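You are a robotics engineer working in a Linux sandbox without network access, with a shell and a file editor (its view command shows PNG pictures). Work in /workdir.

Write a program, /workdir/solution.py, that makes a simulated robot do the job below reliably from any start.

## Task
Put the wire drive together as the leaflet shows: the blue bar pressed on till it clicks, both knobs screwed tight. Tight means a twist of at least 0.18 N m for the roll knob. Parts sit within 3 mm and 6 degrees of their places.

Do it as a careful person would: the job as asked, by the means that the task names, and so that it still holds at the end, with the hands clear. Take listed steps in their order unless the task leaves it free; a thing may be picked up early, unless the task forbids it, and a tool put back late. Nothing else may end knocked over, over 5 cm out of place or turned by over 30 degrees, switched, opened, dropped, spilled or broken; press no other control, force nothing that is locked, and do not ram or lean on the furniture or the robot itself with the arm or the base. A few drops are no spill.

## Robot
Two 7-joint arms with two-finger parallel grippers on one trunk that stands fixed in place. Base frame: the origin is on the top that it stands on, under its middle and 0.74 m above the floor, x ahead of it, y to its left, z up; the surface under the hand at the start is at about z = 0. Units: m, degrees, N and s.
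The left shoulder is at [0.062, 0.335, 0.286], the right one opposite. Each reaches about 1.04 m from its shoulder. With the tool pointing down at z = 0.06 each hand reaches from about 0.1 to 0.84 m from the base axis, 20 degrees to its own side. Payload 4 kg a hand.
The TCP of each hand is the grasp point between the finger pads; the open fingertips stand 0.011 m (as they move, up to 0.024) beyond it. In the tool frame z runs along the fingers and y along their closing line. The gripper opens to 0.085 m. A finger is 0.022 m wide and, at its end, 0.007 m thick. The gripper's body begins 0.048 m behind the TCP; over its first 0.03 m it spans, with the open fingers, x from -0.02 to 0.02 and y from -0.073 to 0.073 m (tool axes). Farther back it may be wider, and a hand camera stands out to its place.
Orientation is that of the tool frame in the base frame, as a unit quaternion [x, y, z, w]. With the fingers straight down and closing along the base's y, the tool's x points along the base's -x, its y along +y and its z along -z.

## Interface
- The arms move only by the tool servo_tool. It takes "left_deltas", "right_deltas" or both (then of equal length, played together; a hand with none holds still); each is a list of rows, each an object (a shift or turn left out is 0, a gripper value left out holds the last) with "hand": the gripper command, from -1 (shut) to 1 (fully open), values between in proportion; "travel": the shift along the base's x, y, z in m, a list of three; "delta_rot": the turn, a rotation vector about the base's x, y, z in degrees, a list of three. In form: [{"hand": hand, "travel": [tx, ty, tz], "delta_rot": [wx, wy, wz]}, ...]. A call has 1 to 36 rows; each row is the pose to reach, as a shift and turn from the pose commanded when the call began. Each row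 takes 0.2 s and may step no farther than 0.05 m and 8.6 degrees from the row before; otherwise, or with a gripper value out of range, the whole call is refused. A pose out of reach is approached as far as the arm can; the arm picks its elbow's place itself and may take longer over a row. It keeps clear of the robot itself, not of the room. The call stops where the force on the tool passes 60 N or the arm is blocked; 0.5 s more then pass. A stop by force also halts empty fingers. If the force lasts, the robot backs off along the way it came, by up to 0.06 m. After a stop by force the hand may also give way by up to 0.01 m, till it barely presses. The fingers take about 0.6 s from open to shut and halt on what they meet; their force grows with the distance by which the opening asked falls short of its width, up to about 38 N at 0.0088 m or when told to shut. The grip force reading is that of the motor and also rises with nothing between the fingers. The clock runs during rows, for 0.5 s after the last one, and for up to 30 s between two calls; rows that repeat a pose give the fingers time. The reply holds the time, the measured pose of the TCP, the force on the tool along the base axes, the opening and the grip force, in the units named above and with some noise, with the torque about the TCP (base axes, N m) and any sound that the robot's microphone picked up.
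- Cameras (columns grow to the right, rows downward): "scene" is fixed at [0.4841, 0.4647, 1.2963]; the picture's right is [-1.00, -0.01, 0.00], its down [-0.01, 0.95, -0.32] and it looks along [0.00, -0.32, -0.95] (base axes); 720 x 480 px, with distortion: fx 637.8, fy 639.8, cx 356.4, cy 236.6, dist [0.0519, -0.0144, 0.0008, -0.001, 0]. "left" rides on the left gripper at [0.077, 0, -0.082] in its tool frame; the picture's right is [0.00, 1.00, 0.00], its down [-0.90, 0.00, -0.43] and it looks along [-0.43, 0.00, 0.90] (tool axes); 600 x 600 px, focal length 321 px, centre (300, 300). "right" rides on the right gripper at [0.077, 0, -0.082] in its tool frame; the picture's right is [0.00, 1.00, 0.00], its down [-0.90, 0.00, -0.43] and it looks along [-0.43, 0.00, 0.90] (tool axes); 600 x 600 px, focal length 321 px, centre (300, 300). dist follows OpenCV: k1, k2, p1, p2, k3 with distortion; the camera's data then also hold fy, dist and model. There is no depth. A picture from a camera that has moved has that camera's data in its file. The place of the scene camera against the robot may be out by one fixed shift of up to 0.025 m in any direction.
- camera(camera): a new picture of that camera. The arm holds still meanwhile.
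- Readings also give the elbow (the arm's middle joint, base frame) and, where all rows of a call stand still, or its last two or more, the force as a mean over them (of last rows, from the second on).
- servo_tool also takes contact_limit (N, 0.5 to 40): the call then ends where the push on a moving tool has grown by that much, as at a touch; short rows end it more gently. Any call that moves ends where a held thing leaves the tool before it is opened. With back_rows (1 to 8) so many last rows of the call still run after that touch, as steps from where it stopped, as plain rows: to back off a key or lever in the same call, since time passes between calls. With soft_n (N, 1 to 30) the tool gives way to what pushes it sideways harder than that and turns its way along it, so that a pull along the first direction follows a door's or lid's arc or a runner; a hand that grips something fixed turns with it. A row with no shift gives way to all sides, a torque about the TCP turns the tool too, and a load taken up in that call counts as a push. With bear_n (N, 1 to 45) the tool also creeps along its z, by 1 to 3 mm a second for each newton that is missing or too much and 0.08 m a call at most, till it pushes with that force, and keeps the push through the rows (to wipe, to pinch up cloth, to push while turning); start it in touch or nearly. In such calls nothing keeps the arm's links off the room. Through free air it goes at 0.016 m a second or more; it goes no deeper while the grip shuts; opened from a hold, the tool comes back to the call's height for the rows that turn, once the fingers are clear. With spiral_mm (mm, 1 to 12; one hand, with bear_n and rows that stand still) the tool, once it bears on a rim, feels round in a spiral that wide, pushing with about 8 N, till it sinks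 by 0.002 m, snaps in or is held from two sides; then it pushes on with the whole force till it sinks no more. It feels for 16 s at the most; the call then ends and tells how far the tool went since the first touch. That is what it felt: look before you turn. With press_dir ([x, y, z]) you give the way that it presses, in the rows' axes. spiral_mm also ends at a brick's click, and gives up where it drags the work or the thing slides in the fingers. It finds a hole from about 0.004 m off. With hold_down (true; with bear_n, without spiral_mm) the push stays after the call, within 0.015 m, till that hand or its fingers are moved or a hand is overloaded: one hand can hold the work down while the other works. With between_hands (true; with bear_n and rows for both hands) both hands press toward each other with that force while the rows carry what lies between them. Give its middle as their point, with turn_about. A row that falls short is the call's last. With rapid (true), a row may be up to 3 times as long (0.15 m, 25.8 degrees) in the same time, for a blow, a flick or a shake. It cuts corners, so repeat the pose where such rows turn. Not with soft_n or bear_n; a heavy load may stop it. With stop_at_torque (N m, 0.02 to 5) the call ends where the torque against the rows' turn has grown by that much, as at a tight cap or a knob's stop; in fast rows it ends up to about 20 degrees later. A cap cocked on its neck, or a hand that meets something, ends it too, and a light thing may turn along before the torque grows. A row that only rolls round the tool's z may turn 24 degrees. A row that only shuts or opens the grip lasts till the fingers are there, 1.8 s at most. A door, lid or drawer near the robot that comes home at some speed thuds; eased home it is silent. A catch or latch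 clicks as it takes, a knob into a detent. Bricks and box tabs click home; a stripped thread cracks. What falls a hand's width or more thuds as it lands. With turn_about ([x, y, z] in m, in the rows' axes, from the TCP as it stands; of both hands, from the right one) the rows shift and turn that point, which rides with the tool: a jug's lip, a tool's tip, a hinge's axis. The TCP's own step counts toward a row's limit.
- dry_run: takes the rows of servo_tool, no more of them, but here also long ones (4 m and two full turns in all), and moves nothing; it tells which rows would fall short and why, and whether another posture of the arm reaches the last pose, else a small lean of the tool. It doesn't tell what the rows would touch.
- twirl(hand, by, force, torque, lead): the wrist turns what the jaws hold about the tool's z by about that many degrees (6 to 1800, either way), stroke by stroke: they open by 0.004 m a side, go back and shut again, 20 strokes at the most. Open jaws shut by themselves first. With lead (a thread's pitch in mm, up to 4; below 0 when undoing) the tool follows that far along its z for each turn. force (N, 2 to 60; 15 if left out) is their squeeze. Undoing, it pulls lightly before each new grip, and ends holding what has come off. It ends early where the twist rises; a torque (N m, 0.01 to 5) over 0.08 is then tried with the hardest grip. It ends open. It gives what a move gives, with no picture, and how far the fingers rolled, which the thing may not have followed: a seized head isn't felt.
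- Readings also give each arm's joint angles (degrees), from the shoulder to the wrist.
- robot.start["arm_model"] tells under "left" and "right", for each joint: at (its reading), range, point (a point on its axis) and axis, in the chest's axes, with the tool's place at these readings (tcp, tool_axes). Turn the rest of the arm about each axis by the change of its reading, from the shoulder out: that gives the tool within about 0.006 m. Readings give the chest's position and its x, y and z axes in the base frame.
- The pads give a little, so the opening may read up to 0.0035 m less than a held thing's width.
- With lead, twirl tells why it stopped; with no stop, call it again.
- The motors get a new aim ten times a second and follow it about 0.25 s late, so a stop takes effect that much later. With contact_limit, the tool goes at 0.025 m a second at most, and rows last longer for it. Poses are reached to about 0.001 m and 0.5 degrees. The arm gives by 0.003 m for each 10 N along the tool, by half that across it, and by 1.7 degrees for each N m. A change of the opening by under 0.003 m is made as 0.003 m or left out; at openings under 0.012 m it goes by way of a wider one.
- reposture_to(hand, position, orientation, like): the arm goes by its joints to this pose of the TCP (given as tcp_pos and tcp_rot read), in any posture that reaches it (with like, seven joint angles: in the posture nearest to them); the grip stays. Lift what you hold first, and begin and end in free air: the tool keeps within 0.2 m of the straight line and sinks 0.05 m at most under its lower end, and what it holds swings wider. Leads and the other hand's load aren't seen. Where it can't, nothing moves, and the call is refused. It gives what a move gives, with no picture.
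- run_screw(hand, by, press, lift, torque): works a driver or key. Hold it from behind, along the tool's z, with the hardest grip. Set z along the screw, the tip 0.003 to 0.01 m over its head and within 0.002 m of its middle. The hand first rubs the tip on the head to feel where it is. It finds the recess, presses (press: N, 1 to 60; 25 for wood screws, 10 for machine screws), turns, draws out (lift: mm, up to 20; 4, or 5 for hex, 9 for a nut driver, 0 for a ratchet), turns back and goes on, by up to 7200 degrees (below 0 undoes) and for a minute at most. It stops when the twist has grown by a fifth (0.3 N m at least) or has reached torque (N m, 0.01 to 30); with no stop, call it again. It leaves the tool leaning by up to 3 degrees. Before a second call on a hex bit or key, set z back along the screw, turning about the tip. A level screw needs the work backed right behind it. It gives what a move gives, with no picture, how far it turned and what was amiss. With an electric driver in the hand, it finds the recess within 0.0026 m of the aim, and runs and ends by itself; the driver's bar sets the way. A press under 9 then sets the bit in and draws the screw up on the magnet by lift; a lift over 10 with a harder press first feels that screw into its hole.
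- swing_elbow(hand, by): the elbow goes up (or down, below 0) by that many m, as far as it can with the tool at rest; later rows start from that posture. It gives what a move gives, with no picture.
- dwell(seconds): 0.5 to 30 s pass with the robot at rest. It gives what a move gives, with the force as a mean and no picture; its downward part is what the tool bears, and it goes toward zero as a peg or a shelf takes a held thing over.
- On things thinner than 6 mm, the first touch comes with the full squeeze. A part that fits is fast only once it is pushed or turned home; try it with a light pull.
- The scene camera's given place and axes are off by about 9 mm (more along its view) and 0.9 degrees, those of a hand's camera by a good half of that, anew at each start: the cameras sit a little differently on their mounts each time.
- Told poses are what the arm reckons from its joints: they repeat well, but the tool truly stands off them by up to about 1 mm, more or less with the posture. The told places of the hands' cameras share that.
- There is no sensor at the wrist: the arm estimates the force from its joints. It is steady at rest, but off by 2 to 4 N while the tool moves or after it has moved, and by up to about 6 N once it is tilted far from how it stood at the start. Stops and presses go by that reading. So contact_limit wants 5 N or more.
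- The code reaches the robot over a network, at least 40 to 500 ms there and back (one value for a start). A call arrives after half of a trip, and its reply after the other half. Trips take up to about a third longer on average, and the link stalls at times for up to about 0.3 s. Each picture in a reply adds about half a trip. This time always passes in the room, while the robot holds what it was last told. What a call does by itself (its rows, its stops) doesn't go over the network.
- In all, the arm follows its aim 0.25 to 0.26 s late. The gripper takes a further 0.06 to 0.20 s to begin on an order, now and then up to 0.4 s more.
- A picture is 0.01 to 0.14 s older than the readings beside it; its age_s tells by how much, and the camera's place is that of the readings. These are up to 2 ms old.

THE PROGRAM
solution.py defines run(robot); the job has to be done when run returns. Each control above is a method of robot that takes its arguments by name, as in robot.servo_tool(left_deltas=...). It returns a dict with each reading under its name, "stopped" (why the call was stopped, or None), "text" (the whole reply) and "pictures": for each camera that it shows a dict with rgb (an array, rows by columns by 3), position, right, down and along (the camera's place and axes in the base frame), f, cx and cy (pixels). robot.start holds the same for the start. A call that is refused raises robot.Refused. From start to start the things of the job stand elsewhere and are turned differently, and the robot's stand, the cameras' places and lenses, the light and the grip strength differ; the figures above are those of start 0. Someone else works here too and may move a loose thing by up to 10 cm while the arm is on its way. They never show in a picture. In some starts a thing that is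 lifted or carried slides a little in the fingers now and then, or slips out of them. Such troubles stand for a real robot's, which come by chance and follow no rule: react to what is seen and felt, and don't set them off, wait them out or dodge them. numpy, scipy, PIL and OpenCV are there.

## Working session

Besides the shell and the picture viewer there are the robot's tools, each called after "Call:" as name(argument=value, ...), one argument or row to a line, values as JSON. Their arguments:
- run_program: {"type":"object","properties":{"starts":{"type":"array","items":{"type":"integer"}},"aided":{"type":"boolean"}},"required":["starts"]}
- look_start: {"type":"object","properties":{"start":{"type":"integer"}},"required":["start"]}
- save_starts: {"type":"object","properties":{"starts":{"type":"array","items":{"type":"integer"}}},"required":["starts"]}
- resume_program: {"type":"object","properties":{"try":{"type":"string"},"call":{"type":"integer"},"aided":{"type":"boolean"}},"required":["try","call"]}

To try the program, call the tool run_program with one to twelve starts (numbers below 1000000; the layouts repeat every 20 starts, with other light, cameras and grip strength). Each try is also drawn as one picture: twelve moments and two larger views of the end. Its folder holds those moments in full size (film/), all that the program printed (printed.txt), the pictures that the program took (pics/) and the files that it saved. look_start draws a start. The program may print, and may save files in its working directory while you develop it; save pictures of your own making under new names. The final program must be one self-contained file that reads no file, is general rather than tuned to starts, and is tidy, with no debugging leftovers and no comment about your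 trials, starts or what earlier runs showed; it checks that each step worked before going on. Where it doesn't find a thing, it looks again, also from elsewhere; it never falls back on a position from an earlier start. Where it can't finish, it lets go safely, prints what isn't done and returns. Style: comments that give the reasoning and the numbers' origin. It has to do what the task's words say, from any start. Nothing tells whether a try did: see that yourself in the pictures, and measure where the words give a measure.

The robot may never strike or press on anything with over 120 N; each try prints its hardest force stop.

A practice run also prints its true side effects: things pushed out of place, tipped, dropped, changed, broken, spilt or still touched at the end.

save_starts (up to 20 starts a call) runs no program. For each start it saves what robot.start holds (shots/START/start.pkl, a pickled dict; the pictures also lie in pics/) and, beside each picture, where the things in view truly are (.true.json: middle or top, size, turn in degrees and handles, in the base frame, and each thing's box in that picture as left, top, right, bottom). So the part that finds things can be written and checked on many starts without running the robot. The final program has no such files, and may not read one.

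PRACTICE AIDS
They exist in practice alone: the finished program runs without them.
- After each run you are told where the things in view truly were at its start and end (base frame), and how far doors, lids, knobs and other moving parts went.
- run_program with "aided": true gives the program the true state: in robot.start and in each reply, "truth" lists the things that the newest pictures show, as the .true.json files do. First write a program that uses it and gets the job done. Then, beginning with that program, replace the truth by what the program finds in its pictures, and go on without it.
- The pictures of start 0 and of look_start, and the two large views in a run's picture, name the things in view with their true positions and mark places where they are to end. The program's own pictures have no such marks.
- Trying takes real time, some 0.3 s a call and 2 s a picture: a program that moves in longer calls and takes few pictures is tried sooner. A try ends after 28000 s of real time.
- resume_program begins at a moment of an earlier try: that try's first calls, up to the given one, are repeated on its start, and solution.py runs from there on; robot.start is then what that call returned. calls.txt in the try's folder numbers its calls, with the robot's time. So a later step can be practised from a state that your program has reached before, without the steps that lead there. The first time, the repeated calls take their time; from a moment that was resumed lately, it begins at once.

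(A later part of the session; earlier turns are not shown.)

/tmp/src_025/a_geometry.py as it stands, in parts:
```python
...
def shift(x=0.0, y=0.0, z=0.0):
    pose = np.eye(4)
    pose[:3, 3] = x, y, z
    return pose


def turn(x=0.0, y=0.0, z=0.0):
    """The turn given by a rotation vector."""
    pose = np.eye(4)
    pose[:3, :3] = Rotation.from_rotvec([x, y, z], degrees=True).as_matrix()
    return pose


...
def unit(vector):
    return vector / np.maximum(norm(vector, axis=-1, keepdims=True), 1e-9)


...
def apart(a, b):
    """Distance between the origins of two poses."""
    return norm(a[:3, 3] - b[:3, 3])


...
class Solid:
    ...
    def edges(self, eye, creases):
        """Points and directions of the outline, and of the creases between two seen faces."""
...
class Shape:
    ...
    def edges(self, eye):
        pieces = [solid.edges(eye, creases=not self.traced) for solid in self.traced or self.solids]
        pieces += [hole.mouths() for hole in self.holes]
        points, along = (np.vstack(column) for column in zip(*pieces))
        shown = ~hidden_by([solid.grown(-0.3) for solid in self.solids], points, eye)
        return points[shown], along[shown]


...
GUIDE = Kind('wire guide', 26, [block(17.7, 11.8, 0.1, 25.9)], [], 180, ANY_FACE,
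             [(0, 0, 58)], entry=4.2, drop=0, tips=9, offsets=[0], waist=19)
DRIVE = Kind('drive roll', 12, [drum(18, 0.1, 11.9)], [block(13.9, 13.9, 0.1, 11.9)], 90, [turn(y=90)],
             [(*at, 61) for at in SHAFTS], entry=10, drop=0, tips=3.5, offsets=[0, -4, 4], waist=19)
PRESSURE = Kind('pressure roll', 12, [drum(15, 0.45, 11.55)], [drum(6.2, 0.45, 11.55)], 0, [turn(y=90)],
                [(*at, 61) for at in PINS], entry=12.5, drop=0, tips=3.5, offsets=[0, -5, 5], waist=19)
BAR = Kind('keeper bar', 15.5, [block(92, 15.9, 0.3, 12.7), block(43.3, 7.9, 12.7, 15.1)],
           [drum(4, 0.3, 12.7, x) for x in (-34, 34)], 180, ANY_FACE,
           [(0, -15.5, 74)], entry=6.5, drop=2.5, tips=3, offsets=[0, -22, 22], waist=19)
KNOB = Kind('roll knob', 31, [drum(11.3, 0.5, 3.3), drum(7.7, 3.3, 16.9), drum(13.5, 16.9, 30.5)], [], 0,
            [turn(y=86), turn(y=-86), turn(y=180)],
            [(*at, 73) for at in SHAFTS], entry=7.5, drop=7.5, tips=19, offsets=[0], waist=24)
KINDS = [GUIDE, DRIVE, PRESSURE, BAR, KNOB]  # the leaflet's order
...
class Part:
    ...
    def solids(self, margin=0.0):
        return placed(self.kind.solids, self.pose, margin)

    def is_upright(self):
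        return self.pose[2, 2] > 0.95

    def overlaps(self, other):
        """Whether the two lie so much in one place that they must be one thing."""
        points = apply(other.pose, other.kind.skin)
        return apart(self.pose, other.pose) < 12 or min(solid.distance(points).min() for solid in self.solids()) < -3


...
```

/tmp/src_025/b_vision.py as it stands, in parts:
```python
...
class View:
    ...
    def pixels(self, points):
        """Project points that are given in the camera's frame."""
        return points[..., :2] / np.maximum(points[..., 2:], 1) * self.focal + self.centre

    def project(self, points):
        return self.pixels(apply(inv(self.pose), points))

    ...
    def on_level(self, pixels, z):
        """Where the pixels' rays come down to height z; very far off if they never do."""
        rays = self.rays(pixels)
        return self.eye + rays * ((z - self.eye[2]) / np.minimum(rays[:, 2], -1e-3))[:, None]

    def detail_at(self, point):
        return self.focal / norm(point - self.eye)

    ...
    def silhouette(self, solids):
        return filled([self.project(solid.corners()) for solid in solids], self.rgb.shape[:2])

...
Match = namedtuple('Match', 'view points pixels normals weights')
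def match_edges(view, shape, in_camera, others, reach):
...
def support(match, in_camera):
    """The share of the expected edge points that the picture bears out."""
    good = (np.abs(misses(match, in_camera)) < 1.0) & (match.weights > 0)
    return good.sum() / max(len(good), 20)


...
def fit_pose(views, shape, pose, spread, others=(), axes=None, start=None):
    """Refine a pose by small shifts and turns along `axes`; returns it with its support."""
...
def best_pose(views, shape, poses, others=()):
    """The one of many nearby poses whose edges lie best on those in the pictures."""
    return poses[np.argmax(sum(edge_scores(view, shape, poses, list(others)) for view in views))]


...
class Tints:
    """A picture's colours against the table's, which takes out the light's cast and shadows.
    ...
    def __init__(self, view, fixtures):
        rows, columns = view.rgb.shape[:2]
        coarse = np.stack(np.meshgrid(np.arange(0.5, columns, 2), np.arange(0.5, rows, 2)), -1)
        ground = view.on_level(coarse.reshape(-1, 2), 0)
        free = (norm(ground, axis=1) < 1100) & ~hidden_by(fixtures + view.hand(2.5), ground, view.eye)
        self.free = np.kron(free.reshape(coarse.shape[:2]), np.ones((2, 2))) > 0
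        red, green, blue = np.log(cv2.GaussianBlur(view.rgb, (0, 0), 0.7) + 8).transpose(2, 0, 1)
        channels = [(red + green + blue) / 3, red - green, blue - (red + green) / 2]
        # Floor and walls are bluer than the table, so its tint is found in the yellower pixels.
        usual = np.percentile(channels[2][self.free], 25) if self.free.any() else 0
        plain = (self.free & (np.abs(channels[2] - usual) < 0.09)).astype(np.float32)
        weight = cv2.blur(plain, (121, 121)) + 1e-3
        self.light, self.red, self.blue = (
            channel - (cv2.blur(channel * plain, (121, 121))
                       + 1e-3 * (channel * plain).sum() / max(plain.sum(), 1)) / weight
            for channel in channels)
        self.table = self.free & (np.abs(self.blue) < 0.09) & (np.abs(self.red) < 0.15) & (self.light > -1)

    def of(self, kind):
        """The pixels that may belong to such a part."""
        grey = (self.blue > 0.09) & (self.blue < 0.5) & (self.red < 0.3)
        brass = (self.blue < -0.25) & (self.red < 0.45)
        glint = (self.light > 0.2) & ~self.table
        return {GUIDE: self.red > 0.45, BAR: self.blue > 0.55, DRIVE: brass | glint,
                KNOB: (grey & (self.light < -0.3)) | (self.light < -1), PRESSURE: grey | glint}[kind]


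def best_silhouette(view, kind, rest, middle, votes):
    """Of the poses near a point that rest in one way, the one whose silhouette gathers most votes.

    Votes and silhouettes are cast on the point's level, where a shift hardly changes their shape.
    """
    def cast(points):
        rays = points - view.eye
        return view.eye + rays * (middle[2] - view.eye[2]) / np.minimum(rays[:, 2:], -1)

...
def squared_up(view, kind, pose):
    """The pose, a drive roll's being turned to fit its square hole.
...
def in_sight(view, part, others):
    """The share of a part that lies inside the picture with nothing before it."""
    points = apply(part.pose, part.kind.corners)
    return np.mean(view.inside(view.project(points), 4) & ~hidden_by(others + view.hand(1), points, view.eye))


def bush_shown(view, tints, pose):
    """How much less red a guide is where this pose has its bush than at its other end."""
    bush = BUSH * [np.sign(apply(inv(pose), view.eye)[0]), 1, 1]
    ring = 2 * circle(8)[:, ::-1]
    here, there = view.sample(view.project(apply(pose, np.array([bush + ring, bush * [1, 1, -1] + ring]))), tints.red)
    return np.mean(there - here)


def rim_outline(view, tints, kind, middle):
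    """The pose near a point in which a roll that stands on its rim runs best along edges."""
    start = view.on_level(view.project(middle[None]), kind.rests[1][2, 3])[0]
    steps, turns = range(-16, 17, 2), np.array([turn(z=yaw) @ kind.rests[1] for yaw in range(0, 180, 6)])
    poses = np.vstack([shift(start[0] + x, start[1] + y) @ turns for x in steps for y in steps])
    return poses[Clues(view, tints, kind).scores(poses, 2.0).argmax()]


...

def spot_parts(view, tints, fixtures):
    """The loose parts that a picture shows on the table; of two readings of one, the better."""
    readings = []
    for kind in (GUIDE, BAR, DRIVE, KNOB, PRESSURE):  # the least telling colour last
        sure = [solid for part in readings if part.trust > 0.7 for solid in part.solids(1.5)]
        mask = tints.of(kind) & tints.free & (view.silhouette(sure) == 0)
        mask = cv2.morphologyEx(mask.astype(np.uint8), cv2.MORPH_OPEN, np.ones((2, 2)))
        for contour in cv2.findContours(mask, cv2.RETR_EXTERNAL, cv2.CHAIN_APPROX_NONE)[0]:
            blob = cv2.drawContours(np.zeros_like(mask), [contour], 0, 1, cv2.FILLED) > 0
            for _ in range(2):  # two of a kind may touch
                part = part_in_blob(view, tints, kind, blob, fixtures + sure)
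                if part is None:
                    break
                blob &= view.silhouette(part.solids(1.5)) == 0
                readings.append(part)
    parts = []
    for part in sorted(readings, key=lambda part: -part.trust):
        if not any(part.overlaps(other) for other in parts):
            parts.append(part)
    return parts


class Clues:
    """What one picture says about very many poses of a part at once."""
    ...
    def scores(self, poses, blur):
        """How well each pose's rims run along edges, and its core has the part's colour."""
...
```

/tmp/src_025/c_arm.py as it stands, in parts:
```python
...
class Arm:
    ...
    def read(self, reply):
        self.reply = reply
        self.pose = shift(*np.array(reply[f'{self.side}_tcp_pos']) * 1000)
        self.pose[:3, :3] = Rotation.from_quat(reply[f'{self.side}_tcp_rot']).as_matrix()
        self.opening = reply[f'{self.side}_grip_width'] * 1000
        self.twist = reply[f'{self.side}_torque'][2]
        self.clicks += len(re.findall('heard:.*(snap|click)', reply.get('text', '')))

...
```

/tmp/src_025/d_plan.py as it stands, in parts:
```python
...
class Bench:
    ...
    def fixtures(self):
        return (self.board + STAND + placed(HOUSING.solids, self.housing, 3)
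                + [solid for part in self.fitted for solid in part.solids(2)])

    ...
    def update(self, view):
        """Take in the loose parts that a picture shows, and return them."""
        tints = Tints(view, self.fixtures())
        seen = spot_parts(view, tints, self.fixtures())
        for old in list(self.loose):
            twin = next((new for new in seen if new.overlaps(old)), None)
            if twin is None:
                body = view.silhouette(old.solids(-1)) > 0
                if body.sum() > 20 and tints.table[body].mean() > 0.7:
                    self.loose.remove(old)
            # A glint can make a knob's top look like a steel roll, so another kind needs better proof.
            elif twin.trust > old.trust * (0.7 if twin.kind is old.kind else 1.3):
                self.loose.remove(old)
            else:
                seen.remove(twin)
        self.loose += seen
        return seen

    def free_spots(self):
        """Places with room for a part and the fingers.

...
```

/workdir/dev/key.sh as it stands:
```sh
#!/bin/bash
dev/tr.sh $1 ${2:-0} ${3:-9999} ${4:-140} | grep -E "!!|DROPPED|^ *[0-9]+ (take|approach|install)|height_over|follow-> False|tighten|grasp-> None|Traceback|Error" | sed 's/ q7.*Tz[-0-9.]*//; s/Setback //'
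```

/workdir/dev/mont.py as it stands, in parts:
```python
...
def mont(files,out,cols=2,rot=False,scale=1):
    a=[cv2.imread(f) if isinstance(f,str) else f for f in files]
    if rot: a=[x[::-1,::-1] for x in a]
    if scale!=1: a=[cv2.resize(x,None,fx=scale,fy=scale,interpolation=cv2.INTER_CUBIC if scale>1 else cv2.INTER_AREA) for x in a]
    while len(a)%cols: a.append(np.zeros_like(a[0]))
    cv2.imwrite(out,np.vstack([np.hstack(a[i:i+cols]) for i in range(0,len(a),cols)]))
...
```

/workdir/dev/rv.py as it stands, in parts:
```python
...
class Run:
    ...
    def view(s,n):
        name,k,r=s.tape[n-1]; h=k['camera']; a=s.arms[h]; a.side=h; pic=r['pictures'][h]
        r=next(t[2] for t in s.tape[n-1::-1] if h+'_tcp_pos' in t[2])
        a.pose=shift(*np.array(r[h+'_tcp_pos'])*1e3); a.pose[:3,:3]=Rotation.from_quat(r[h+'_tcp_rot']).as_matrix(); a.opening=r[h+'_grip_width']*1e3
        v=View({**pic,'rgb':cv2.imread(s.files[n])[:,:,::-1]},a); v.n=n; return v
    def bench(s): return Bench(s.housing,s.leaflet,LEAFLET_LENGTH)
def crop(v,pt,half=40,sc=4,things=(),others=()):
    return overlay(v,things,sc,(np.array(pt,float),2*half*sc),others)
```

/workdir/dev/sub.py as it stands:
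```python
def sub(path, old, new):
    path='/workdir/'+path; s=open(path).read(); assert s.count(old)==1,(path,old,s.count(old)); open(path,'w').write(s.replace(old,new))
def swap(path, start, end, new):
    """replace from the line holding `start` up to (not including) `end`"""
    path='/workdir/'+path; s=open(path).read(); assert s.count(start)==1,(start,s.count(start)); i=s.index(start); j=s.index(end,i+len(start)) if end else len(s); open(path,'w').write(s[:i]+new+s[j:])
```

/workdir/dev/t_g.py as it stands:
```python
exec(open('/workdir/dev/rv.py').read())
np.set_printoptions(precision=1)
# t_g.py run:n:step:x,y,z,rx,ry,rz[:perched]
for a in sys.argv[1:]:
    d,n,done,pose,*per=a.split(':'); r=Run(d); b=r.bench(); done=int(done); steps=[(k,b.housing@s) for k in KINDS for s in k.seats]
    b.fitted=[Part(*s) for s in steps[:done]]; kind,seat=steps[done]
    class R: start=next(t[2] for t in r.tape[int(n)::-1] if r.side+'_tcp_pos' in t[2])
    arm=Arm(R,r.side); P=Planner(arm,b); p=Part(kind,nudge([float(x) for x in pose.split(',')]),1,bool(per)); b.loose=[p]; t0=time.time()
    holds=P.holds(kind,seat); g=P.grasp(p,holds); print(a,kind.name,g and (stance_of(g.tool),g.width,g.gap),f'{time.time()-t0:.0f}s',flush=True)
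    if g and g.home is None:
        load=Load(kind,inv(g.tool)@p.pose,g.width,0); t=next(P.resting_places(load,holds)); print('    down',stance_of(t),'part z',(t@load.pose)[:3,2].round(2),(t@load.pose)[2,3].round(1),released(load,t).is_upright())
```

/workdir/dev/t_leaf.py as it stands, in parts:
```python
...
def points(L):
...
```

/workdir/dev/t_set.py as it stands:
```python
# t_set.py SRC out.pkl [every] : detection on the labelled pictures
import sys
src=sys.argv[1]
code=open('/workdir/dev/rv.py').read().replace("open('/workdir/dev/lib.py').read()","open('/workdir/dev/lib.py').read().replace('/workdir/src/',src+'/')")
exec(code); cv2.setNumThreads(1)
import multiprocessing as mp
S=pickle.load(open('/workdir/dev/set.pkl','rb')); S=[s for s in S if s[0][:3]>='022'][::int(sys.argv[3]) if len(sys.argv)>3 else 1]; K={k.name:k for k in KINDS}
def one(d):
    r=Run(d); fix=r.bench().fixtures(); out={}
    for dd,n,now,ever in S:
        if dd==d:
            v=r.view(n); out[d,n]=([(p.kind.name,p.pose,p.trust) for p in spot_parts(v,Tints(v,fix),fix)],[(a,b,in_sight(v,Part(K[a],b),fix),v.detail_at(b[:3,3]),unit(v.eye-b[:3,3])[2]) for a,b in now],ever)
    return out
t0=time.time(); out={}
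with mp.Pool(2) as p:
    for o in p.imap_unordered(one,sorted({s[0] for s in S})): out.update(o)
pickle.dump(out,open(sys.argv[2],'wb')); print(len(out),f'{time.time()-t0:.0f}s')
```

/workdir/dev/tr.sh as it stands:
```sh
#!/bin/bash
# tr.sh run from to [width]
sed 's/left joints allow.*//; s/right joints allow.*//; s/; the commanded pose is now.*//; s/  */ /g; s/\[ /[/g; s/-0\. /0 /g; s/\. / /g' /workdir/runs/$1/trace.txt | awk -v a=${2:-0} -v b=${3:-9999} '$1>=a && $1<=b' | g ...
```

View /workdir/pics/t1.png

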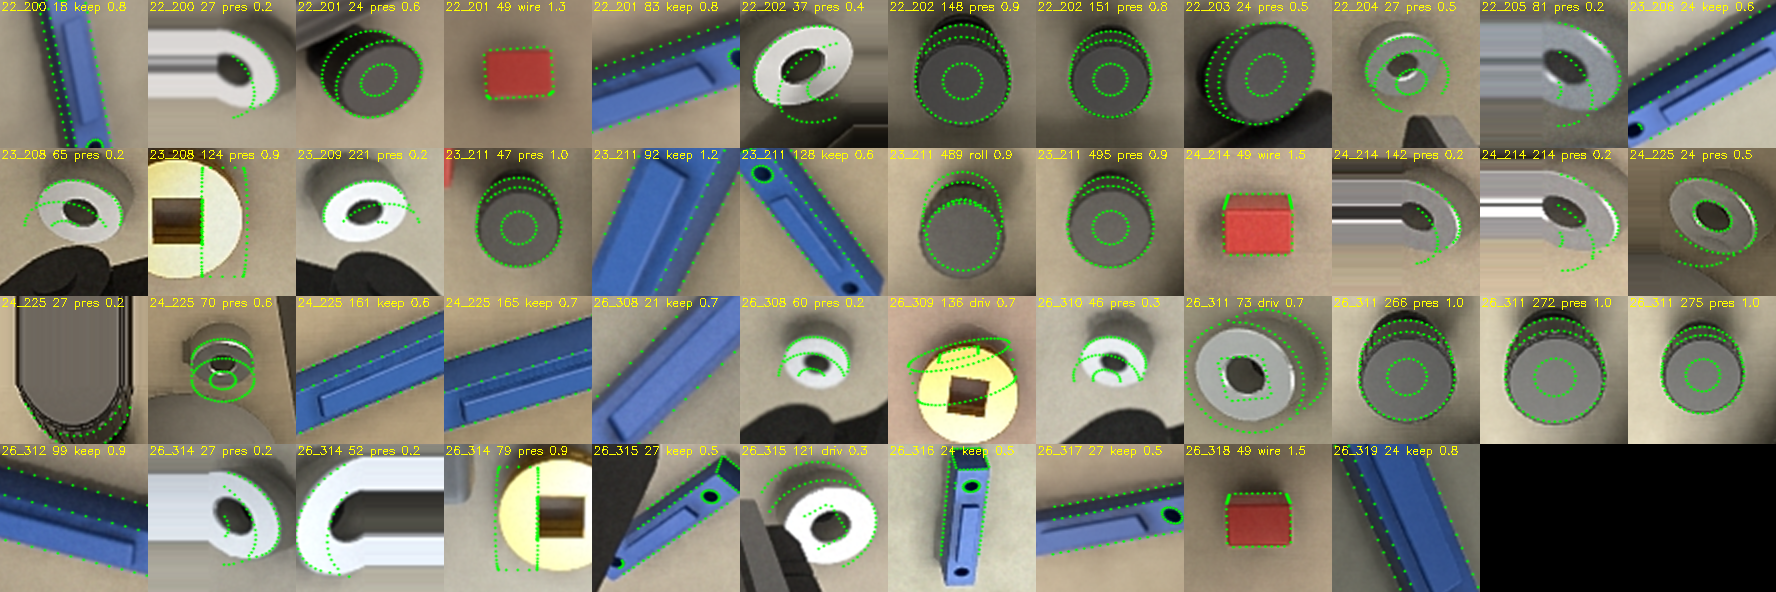

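View /workdir/pics/t.png

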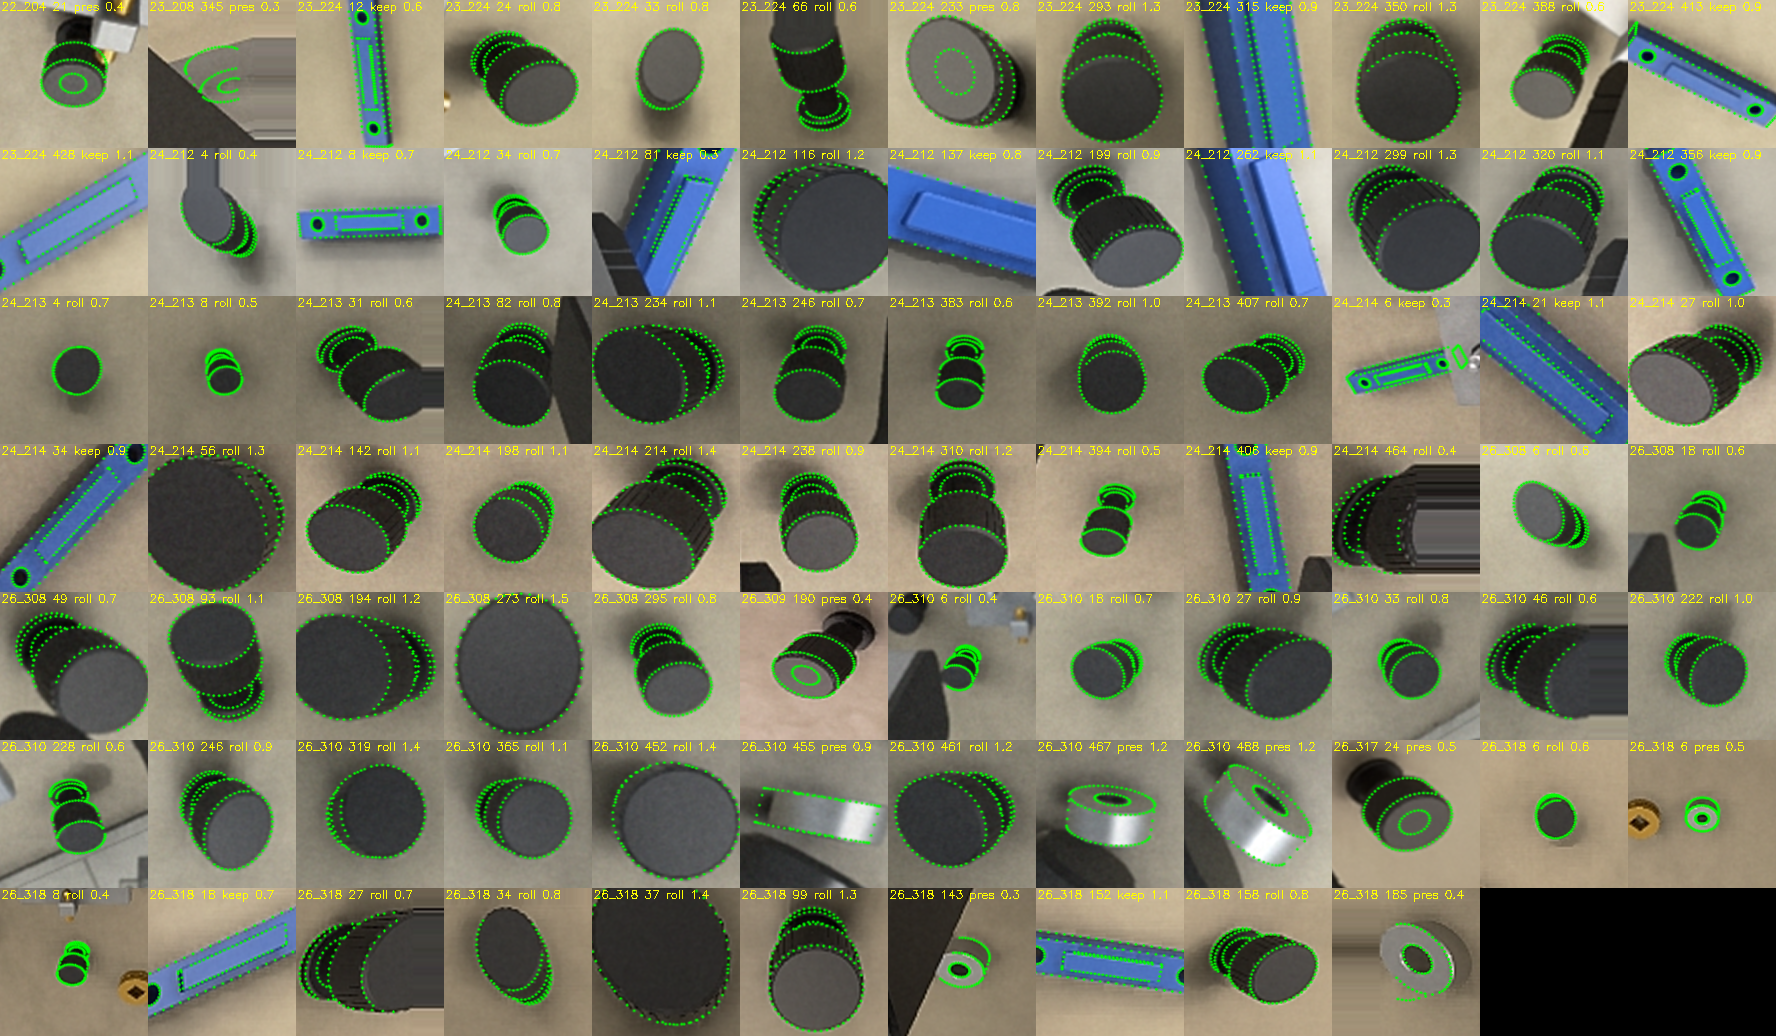

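```bash
cd /workdir && python3 - <<'E'
exec(open('dev/sub.py').read())
f='src/b_vision.py'
sub(f,"""        self.table = self.free & (np.abs(self.blue) < 0.09) & (np.abs(self.red) < 0.15) & (self.light > -1)
""","""        # A glint bleaches a roll's face to any tint, but makes it lighter than all round it.
        self.glint = np.minimum(self.light, cv2.morphologyEx(self.light, cv2.MORPH_TOPHAT, np.ones((75, 75)))) > 0.17
        self.table = (self.free & (np.abs(self.blue) < 0.09) & (np.abs(self.red) < 0.15)
                      & (self.light > -1) & ~self.glint)
""")
sub(f,"""        glint = (self.light > 0.2) & ~self.table
        return {GUIDE: self.red > 0.45, BAR: self.blue > 0.55, DRIVE: brass | glint,
                KNOB: (grey & (self.light < -0.3)) | (self.light < -1), PRESSURE: grey | glint}[kind]
""","""        return {GUIDE: self.red > 0.45, BAR: self.blue > 0.55, DRIVE: brass | self.glint,
                KNOB: (grey & (self.light < 0)) | (self.light < -1), PRESSURE: grey | self.glint}[kind]
""")
swap(f,"def rim_outline(","def spot_parts(",'''def best_outline(clues, kind, rest, middle):
    """Of the poses near a point that rest in one way, the one that runs best along edges."""
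    start, steps = clues.view.on_level(clues.view.project(middle[None]), rest[2, 3])[0], range(-16, 17, 2)
    turns = np.array([turn(z=yaw) @ rest for yaw in range(0, 1 if rest[2, 2] > 0.9 else 180, 6)])
    poses = np.vstack([shift(start[0] + x, start[1] + y) @ turns for x in steps for y in steps])
    return poses[clues.scores(poses, 2.0).argmax()]


def traced_part(view, kind, pose, others):
    """A part that lies on the table within 4 mm of a pose, fitted to the picture's edges, and its support."""
    pose = best_pose([view], kind, [shift(x, y) @ pose for x in range(-4, 5) for y in range(-4, 5)], others)
    pose, borne_out = fit_pose([view], kind, squared_up(view, kind, pose), (2, 2, 0, 0, 0, 6), others)
    part = Part(kind, pose)
    shown = in_sight(view, part, others)
    part.trust = borne_out * min(view.detail_at(pose[:3, 3]), 1.5) * shown ** 2
    return part, borne_out * (shown > (0.4 if part.is_upright() else 0.7))


def resting_part(view, tints, kind, blob, middle, others):
    """A part as it lies on the table, upright unless the picture clearly shows otherwise, and its support."""
    def consider(pose, merit, by_edges=False):
        part, borne_out = traced_part(view, kind, pose, others)
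        body = (view.silhouette(part.solids()) > 0) & tints.free
        least_support, least_overlap = (0.75, 0.7 * blob.sum()) if by_edges else (0.55, 0.4 * body.sum())
        if borne_out > least_support and (body & blob).sum() > least_overlap:
            bush = bush_shown(view, tints, part.pose) if kind is GUIDE else 0
            fits.append((borne_out + merit + 0.2 * part.is_upright() + 0.5 * bush, part, borne_out))

    detail, fits = view.detail_at(middle), [(-np.inf, None, 0)]
    # A black flank mirrors the table and looks like a deep shadow, so such pixels have no vote.
    votes = blob - (tints.table & ~blob) * np.clip(2 * tints.light + 1.6, 0, 1)
    options = [best_silhouette(view, kind, rest, middle, votes)
               for rest in (kind.rests if detail > 0.6 else kind.rests[:1])]
    most = max(gain for gain, _ in options)
    for gain, pose in options:
        if gain > 0.8 * most:
            consider(pose, gain / most)
    # Where a roll mirrors the table, only its edges show all of it.
    if kind.is_roll and detail > 0.6 and max(fit[2] for fit in fits) < 0.85:
        clues = Clues(view, tints, kind)
        for rest in kind.rests:
            consider(best_outline(clues, kind, rest, middle), 1, by_edges=True)
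    return max(fits, key=lambda fit: fit[0])[1:]


def part_in_blob(view, tints, kind, blob, others):
    """The part that a blob belongs to, or None. Unless its edges leave no doubt, it must have table round it."""
    if blob.sum() < 25:
        return None
    middle = view.on_level(np.argwhere(blob).mean(0)[None, ::-1], kind.height / 2)[0]
    detail = view.detail_at(middle)
    footprint = np.prod(np.ptp(kind.corners, axis=0)[:2]) * detail ** 2
    is_grazing = unit(view.eye - middle)[2] < 0.35
    if detail < 0.4 or is_grazing or not 0.15 * footprint < blob.sum() < 6 * footprint:
        return None
    part, borne_out = resting_part(view, tints, kind, blob, middle, others)
    if part is None or borne_out > 0.8 and part.trust > 0.8:
        return part
    ring = (view.silhouette(part.solids(9)) > view.silhouette(part.solids(3))) & tints.free
    around = ring & tints.table & ~blob
    if around.sum() <= 0.6 * ring.sum():
        return None
    darker = np.percentile(tints.light[view.silhouette(part.solids()) > 0], 15) - np.median(tints.light[around])
    if kind is KNOB and darker > -0.5 or kind is PRESSURE and darker < -1.2 and borne_out < 0.8:
        return None
    return part


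''')
E
grep -n "rim_outline" -r src dev | head; (OMP_NUM_THREADS=1 OPENBLAS_NUM_THREADS=1 timeout 570 python3 dev/t_set.py /workdir/src /tmp/d1.pkl 2; python3 dev/t_score.py /tmp/d1.pkl miss;  cp pics/t.png pics/t1.png;  python3 dev/t_score.py /tmp/d1.pkl wrong >/dev/null )
```

```text
551 496s
wire guide     near:   98 ok   0 wrong   1 miss   far:   33 ok   1 wrong   0 miss  
drive roll     near:  200 ok   0 wrong   1 miss   far:   85 ok   0 wrong   1 miss  
pressure roll  near:  210 ok   8 wrong   2 miss   far:   74 ok   2 wrong   0 miss  
keeper bar     near:   74 ok   1 wrong   1 miss   far:   27 ok   2 wrong   0 miss  
roll knob      near:  166 ok   0 wrong   1 miss   far:   51 ok   0 wrong   0 miss  
{'miss': 6, 'wrong': 11, 'extra': 171}
```

```bash
cd /workdir && python3 - <<'E'
import cv2,numpy as np
a,b=[cv2.imread(f) for f in ('pics/t1.png','pics/t.png')]; w=max(a.shape[1],b.shape[1])
cv2.imwrite('pics/t.png',np.vstack([np.pad(x,((0,0),(0,w-x.shape[1]),(0,0))) for x in (a,b)]))
E
```

```text
(no output)
```

View /workdir/pics/t.png

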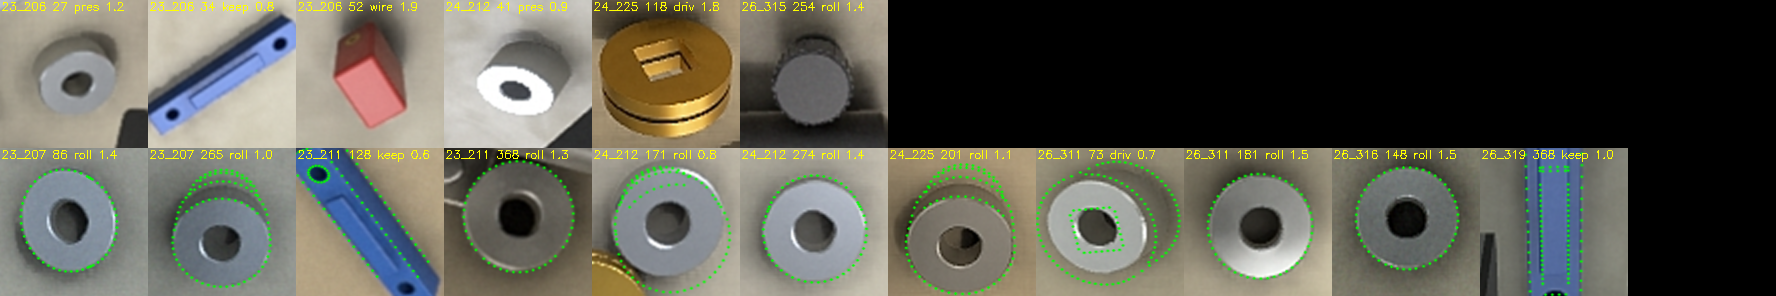

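```bash
cd /workdir && python3 - <<'E'
exec(open('dev/sub.py').read())
f='src/b_vision.py'
sub(f,'''def best_outline(''','''def bore_shown(view, part, others):
    """The support for a roll's bore alone; from above, nothing else tells a steel roll from a knob."""
    in_camera = inv(view.pose) @ part.pose
    match = match_edges(view, part.kind, in_camera, others, 1.75)
    inner = norm(match.points[:, :2], axis=1) < 11
    return support(Match(view, *(column[inner] for column in match[1:])), in_camera)


def best_outline(''')
sub(f,'''    part = Part(kind, pose)
    shown = in_sight(view, part, others)
''','''    part = Part(kind, pose)
    if kind.is_roll and part.is_upright():
        borne_out = min(borne_out, bore_shown(view, part, others) + 0.3)
    shown = in_sight(view, part, others)
''')
sub(f,"(GUIDE, BAR, DRIVE, KNOB, PRESSURE):  # the least telling colour last","(GUIDE, BAR, DRIVE, PRESSURE, KNOB):  # the least telling looks last")
sub(f,'''    if kind is KNOB and darker > -0.5 or kind is PRESSURE and darker < -1.2 and borne_out < 0.8:
        return None
    return part
''','''    return None if kind is KNOB and darker > -0.5 else part
''')
E
cat > dev/both.sh <<'E'
#!/bin/bash
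python3 dev/t_score.py $1 miss $2; cp pics/t.png pics/t1.png; python3 dev/t_score.py $1 wrong $2 >/dev/null
python3 - <<'P'
import cv2,numpy as np
a,b=[cv2.imread(f) for f in ('pics/t1.png','pics/t.png')]; w=max(a.shape[1],b.shape[1])
cv2.imwrite('pics/t.png',np.vstack([np.pad(x,((0,0),(0,w-x.shape[1]),(0,0))) for x in (a,b)]))
P
E
chmod +x dev/both.sh; rm -rf /tmp/s1; cp -r src /tmp/s1; OMP_NUM_THREADS=1 OPENBLAS_NUM_THREADS=1 python3 dev/t_set.py /tmp/s1 /tmp/d2.pkl 1; dev/both.sh /tmp/d2.pkl 0.5
```

```text
Still running in the background as job /tmp/bash_jobs.1000/d6161a4f6574 (pid 8380).
```

```bash
cat /tmp/bash_jobs.1000/d6161a4f6574/std*; cd /workdir; dev/tr.sh 024_start214 285 326 190 | sed 's/ q7.*Tz[-0-9.]*//' | grep -v "fit P" | head -50
```

```text
1101 1033s
wire guide     near:  196 ok   1 wrong   1 miss   far:   66 ok   1 wrong   0 miss  
drive roll     near:  388 ok   0 wrong   1 miss   far:  178 ok   0 wrong   1 miss  
pressure roll  near:  444 ok   1 wrong   4 miss   far:  149 ok   2 wrong   0 miss  
keeper bar     near:  125 ok   1 wrong   2 miss   far:   54 ok   2 wrong   1 miss  
roll knob      near:  321 ok   3 wrong   6 miss   far:  104 ok   0 wrong   0 miss  
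{'miss': 16, 'wrong': 16, 'extra': 354}
285 follow-> True t575 T[531.1 -4.9 149.6 -0.4 0.1 149.7] 
288 follow-> True t579 T[530.9 -3.7 149.7 -0.3 0.2 -119.9] 
292 follow-> True t589 T[530.7 -4.5 150.4 0.1 -0.5 -0.1] 
293 update-> [<roll knob P[387.6 68.1 15.5 0 0 -0.1] d1.1>, <keeper bar P[606 -104.2 7.8 0 0 105.1] d1.1>, <roll knob P[576.2 210.5 15.5 0 0 0 ] d0.8>] 
293 update-> [<keeper bar P[606.2 -104.3 7.8 0 0 105 ] d1.0>, <pressure roll P[316.2 -141.5 6 0 0 -7.7] d0.8>, <roll knob P[576.8 211.3 15.5 0 0 0 ] d0.7>] 
293 update-> [<roll knob P[387.8 68.6 15.5 0 0 -1.4] d1.0>, <pressure roll P[316.2 -141.1 6 0 0 7.6] d0.7>] 
293 update-> [<roll knob P[576.3 211 15.5 0 0 0 ] d0.6>] 
293 perched_part-> None  (10s cpu)
293 find pressure roll P[565.3 -14.7 67 0 0 0.4] 
293 -> <pressure roll P[316.2 -141.1 6 0 0 7.6] d0.7> 
293 approach <pressure roll P[316.2 -141.1 6 0 0 7.6] d0.7> 
293 grasp-> G(T[311.7 -143.4 27.5 0 0 27.6] w30+10 direct)  
296 follow-> True t611 T[311.6 -143.2 97.2 -0.2 -0.2 27.4] 
297 update-> [<pressure roll P[314.2 -140.7 6 0 0 8.7] d1.4>] 
297 grasp-> G(T[309.8 -143.1 27.5 0 0 28.7] w30+10 direct)  
297 -> [<pressure roll P[314.2 -140.7 6 0 0 8.7] d1.4>, G(T[309.8 -143.1 27.5 0 0 28.7] w30+10 direct)] 
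297 take <pressure roll P[314.2 -140.7 6 0 0 8.7] d1.4> G(T[309.8 -143.1 27.5 0 0 28.7] w30+10 direct) 
298 follow-> True t616 T[309.8 -143.4 27.8 -0.1 0.3 29.1] 
300 -> None L([-5.76, 0.11, 22.02] [0 -0.3 20.4] w29.3 s0.90) 
300 insert P[565.3 -14.7 67 0 0 0.4] T[565.3 -19.7 88.5 0 0 90.4] 
302 follow-> True t622 T[565.5 -19.4 120.4 -0.2 -0.2 90 ] 
302 measure_load 
303 -> None L([-3.23, -0.38, 19.56] [-0.5 -2.4 20.4] w29.3 s0.90) 
303 !! Setback the pressure roll has slid too far in the fingers
303 recover pressure roll P[565.3 -14.7 67 0 0 0.4] 
304 follow-> True t625 T[565.6 -20 170.5 -0.2 0 90.3] 
304 set_down 
306 follow-> True t628 T[374.2 -27.3 70.5 -2.5 0.5 80.2] 
307 follow-> False t632 T[374 -27.4 28 -2.3 0.4 80.2] stopped in row 18 (left hand): the force on the tool changed by as much as was asked; the commanded
309 follow-> True t636 T[374.6 -24.6 98 -2.3 0.4 80.3] 
310 update-> [<pressure roll P[375.3 -23.7 6 0 0 5.4] d1.5>, <roll knob P[387.7 69.3 15.5 0 0 0 ] d1.2>] 
310 search_housing pressure roll 
313 follow-> True t641 T[531.8 -3.6 150.4 0 -0.3 60.2] 
316 follow-> True t645 T[530.8 -5.5 149.6 -0.3 -0.2 149.3] 
319 follow-> True t649 T[530.5 -4 150 -0.3 0 -119.9] 
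323 follow-> True t659 T[531.1 -4.4 150.1 -0.1 -0.2 -0.1] 
324 update-> [<pressure roll P[375.5 -24.7 6 0 0 -9.5] d1.1>, <keeper bar P[606.2 -104.2 7.8 0 0 105.1] d1.1>, <roll knob P[387.8 68 15.5 0 0 -1.3] d1.0>, <roll knob P[576.4 210.4 15.5 0 0 0
324 update-> [<keeper bar P[606.3 -104.4 7.8 0 0 104.9] d0.9>, <roll knob P[576.9 211.1 15.5 0 0 0 ] d0.7>] 
324 update-> [<roll knob P[388 68.8 15.5 0 0 -2.5] d1.0>] 
324 update-> [<keeper bar T[604.1 -103 7.7 0 0 -74.8] d0.7>, <roll knob P[576.5 210.7 15.5 0 0 0 ] d0.6>] 
324 perched_part-> None  (8s cpu)
324 find pressure roll P[565.3 -14.7 67 0 0 0.4] 
324 look_at [500 0 0.] 200 
326 follow-> True t678 T[500.1 -0.5 200.2 -0.1 0.2 59.9] 
```

View /workdir/pics/t.png

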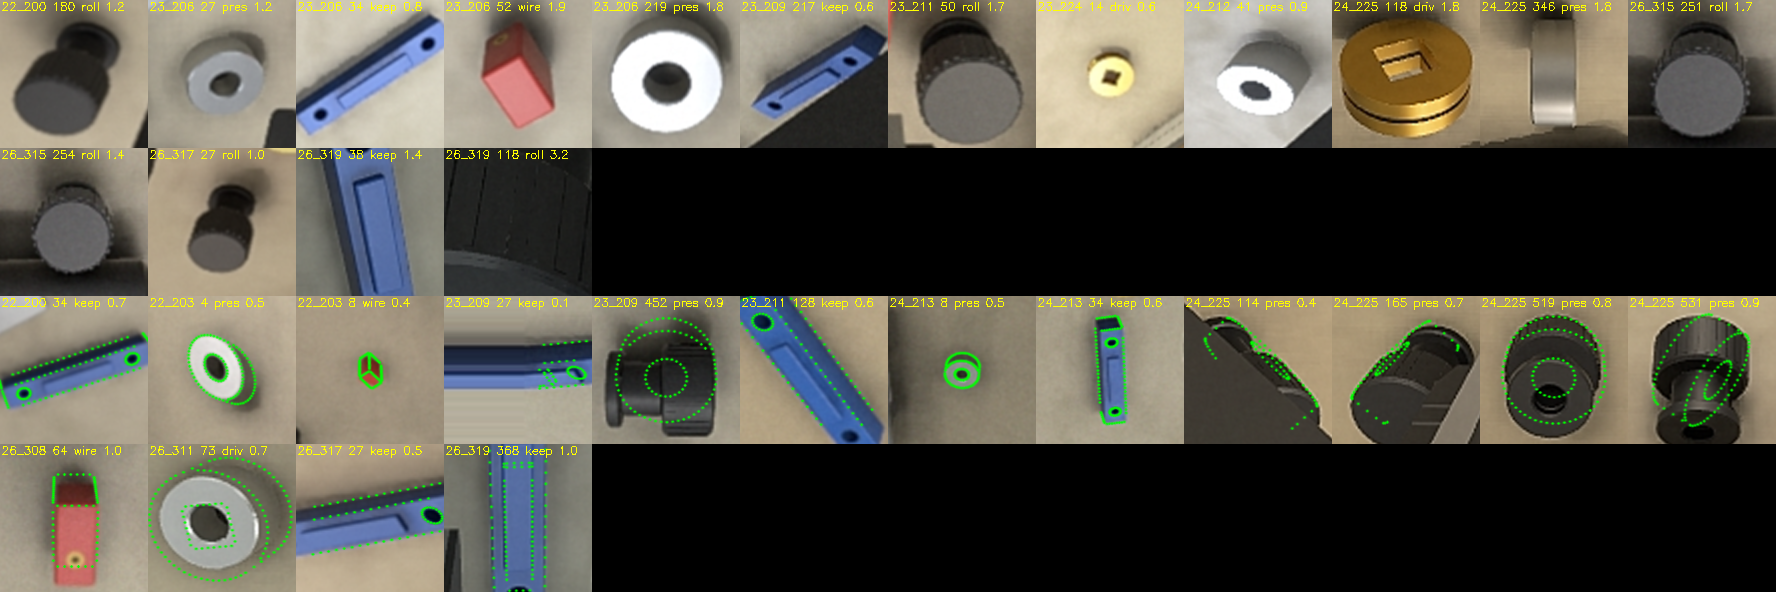

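```bash
cd /workdir && python3 - <<'E'
exec(open('/workdir/dev/rv.py').read())
A=pickle.load(open('/tmp/d2.pkl','rb')); K={k.name:k for k in KINDS}; T=[]
for d,n,name in [('023_start206',34,'keeper bar'),('023_start206',52,'wire guide'),('026_start319',38,'keeper bar'),('022_start200',180,'roll knob'),('024_start225',118,'drive roll'),('026_start317',27,'roll knob'),('023_start206',27,'pressure roll'),('023_start206',219,'pressure roll'),('023_start211',50,'roll knob'),('024_start225',346,'pressure roll'),('026_start315',251,'roll knob'),('024_start212',41,'pressure roll')]:
    P,now,_=A[d,n]; t=[t for t in now if t[0]==name and t[2]>.95 and not any(apart(p[1],t[1])<20 for p in P)][0]; k=K[name]
    r=Run(d); v=r.view(n); fix=r.bench().fixtures(); tn=Tints(v,fix); p,s=traced_part(v,k,t[1],fix)
    print(d,n,name,t[1][:3,3],'graze %.2f'%t[4],'traced',p.pose[:3,3],'%.2f'%s)
    a=crop(v,t[1][:3,3],75,1,[(k,p.pose)]); v.rgb=np.dstack([tn.of(k)*255,tn.table*120,tn.free*120]).astype(np.float32); T+=[a,crop(v,t[1][:3,3],75,1)]
mont(T,'pics/t.png',12)
E
```

```text
023_start206 34 keeper bar [ 393.1 -112.4    7.8] graze 0.85 traced [ 391.6 -111.4    7.8] 0.80
023_start206 52 wire guide [375.5  -0.6  13. ] graze 0.91 traced [375.7  -0.7  13. ] 0.94
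026_start319 38 keeper bar [605.2 -46.    7.8] graze 0.75 traced [604.2 -45.6   7.8] 0.99
022_start200 180 roll knob [291.2  31.1  15.5] graze 0.65 traced [291.4  31.5  15.5] 0.78
024_start225 118 drive roll [295.8  73.7  18. ] graze 0.74 traced [295.8  73.7  18. ] 0.87
026_start317 27 roll knob [ 423.4 -108.9   15.5] graze 0.64 traced [ 423.3 -111.4   15.5] 0.76
023_start206 27 pressure roll [ 569.5 -116.7    6. ] graze 0.77 traced [ 568.9 -117.     6. ] 0.99
023_start206 219 pressure roll [ 569.5 -116.7    6. ] graze 0.91 traced [ 569.5 -116.7    6. ] 0.97
023_start211 50 roll knob [577.9  85.6  15.5] graze 0.86 traced [577.9  85.4  15.5] 0.84
024_start225 346 pressure roll [302.4  92.2  15. ] graze 0.51 traced [301.9  95.   15. ] 0.92
026_start315 251 roll knob [ 538.  -100.3   15.5] graze 0.92 traced [ 538.4 -100.4   15.5] 0.77
024_start212 41 pressure roll [448.   96.5   6. ] graze 0.50 traced [447.2  93.5   6. ] 0.93
```

View /workdir/pics/t.png

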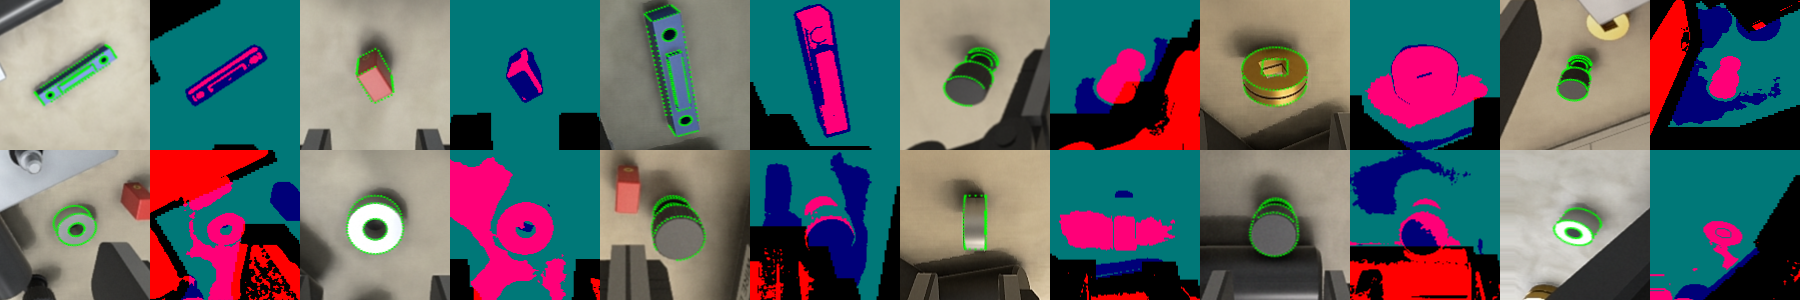

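```bash
cd /workdir && python3 - <<'E'
exec(open('dev/sub.py').read())
f='src/b_vision.py'
swap(f,"        red, green, blue = np.log(cv2.GaussianBlur(view.rgb, (0, 0), 0.7) + 8)","def best_silhouette(",'''        red, green, blue = np.log(cv2.GaussianBlur(view.rgb, (0, 0), 0.7) + 8).transpose(2, 0, 1)
        light, red, blue = (red + green + blue) / 3, red - green, blue - (red + green) / 2
        # Floor and walls are bluer than the table, so its tint is found in the yellower pixels.
        usual = np.percentile(blue[self.free], 25) if self.free.any() else 0
        plain = self.free & (np.abs(blue - usual) < 0.09)
        self.light, self.red, self.blue = (self.against(channel, plain) for channel in (light, red, blue))
        # A glint bleaches a roll's face to any tint, but makes it lighter than the unshaded table.
        self.glint = self.against(light, plain & (self.light > -0.05) & (self.light < 0.3)) > 0.14
        self.table = (self.free & (np.abs(self.blue) < 0.09) & (np.abs(self.red) < 0.15)
                      & (self.light > -1) & ~self.glint)

    @staticmethod
    def against(channel, mask):
        """A channel less its mean over the mask's pixels near by."""
        weights, overall = mask.astype(np.float32), (channel * mask).sum() / max(mask.sum(), 1)
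        total, weight = (cv2.blur(image, (121, 121)) for image in (channel * weights, weights))
        return channel - (total + 1e-3 * overall) / (weight + 1e-3)

    def of(self, kind):
        """The pixels that may belong to such a part."""
        grey = ((self.blue > 0.09) | (self.red < -0.15)) & (self.blue < 0.5) & (self.red < 0.3)
        brass = (self.blue < -0.25) & (self.red < 0.45)
        return {GUIDE: (self.red > 0.33) & (self.blue > -0.4), BAR: self.blue > 0.45, DRIVE: brass | self.glint,
                KNOB: (grey & (self.light < 0)) | (self.light < -1), PRESSURE: grey | self.glint}[kind]


''')
sub(f,"            fits.append((borne_out + merit + 0.2 * part.is_upright() + 0.5 * bush, part, borne_out))",
"""            # The bar's ridge shows so faintly that it lowers the support of an upright bar.
            upright = part.is_upright() * (0.2 if kind is BAR else 0.1)
            fits.append((borne_out + merit + upright + 0.5 * bush, part, borne_out))""")
swap(f,"    ring = (view.silhouette(part.solids(9))","def spot_parts(",'''    body = view.silhouette(part.solids()) > 0
    ring = (view.silhouette(part.solids(9)) > view.silhouette(part.solids(3))) & tints.free
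    around = ring & tints.table & ~blob
    if around.sum() <= 0.5 * ring.sum():
        return None
    darkest, usual = np.percentile(tints.light[body], [15, 50]) - np.median(tints.light[around])
    return None if kind is KNOB and darkest > -0.5 or kind is PRESSURE and usual < -0.55 else part


''')
sub(f,"""        sure = [solid for part in readings if part.trust > 0.7 for solid in part.solids(1.5)]
""","""        sure = [solid for part in readings if part.trust > 0.8 * np.clip(view.detail_at(part.pose[:3, 3]), 0.8, 1.5)
                for solid in part.solids(1.5)]
""")
f='src/d_plan.py'
swap(f,"        for old in list(self.loose):\n            twin","        self.loose += seen",'''        for old in list(self.loose):
            twin = next((new for new in seen if new.overlaps(old)), None)
            body = view.silhouette(old.solids(-1)) > 0
            if (twin is None or twin.kind is not old.kind) and body.sum() > 100 and not old.is_perched:
                # Where the colours fail, the edges may still show it where it was.
                again, borne_out = traced_part(view, old.kind, old.pose, self.fixtures())
                if borne_out > 0.7 and again.trust > (twin.trust if twin else 0):
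                    seen, twin = [new for new in seen if new is not twin] + [again], again
            if twin is None:
                if body.sum() > 20 and tints.table[body].mean() > 0.7:
                    self.loose.remove(old)
            elif twin.trust > 0.7 * old.trust:
                self.loose.remove(old)
            else:
                seen.remove(twin)
''')
E
rm -rf /tmp/s1; cp -r src /tmp/s1; (OMP_NUM_THREADS=1 OPENBLAS_NUM_THREADS=1 python3 dev/t_set.py /tmp/s1 /tmp/d3.pkl 1; dev/both.sh /tmp/d3.pkl 0.5) > /tmp/d3.txt 2>&1 &
sleep 1; cd /workdir; python3 dev/t_g.py 026_start308:298:5:447.6,-38.9,8,-53.1,-90,90 026_start310:458:4:556.1,-92.4,15,-85.6,57.1,85.6 024_start212:350:4:450,31,15,0,90,0
```

```text
026_start308:298:5:447.6,-38.9,8,-53.1,-90,90 keeper bar None 1s
026_start310:458:4:556.1,-92.4,15,-85.6,57.1,85.6 pressure roll None 4s
024_start212:350:4:450,31,15,0,90,0 pressure roll (array([435.5,  31. ,  29.3,  -0. , -30. ,  -0. ]), np.float64(30.0), 10.0) 4s
    down [ 368.7  -30.9   29.2   29.3  -27.8 -128.2] part z [-0.2 -0.3 -0.9] 10.8 True
```

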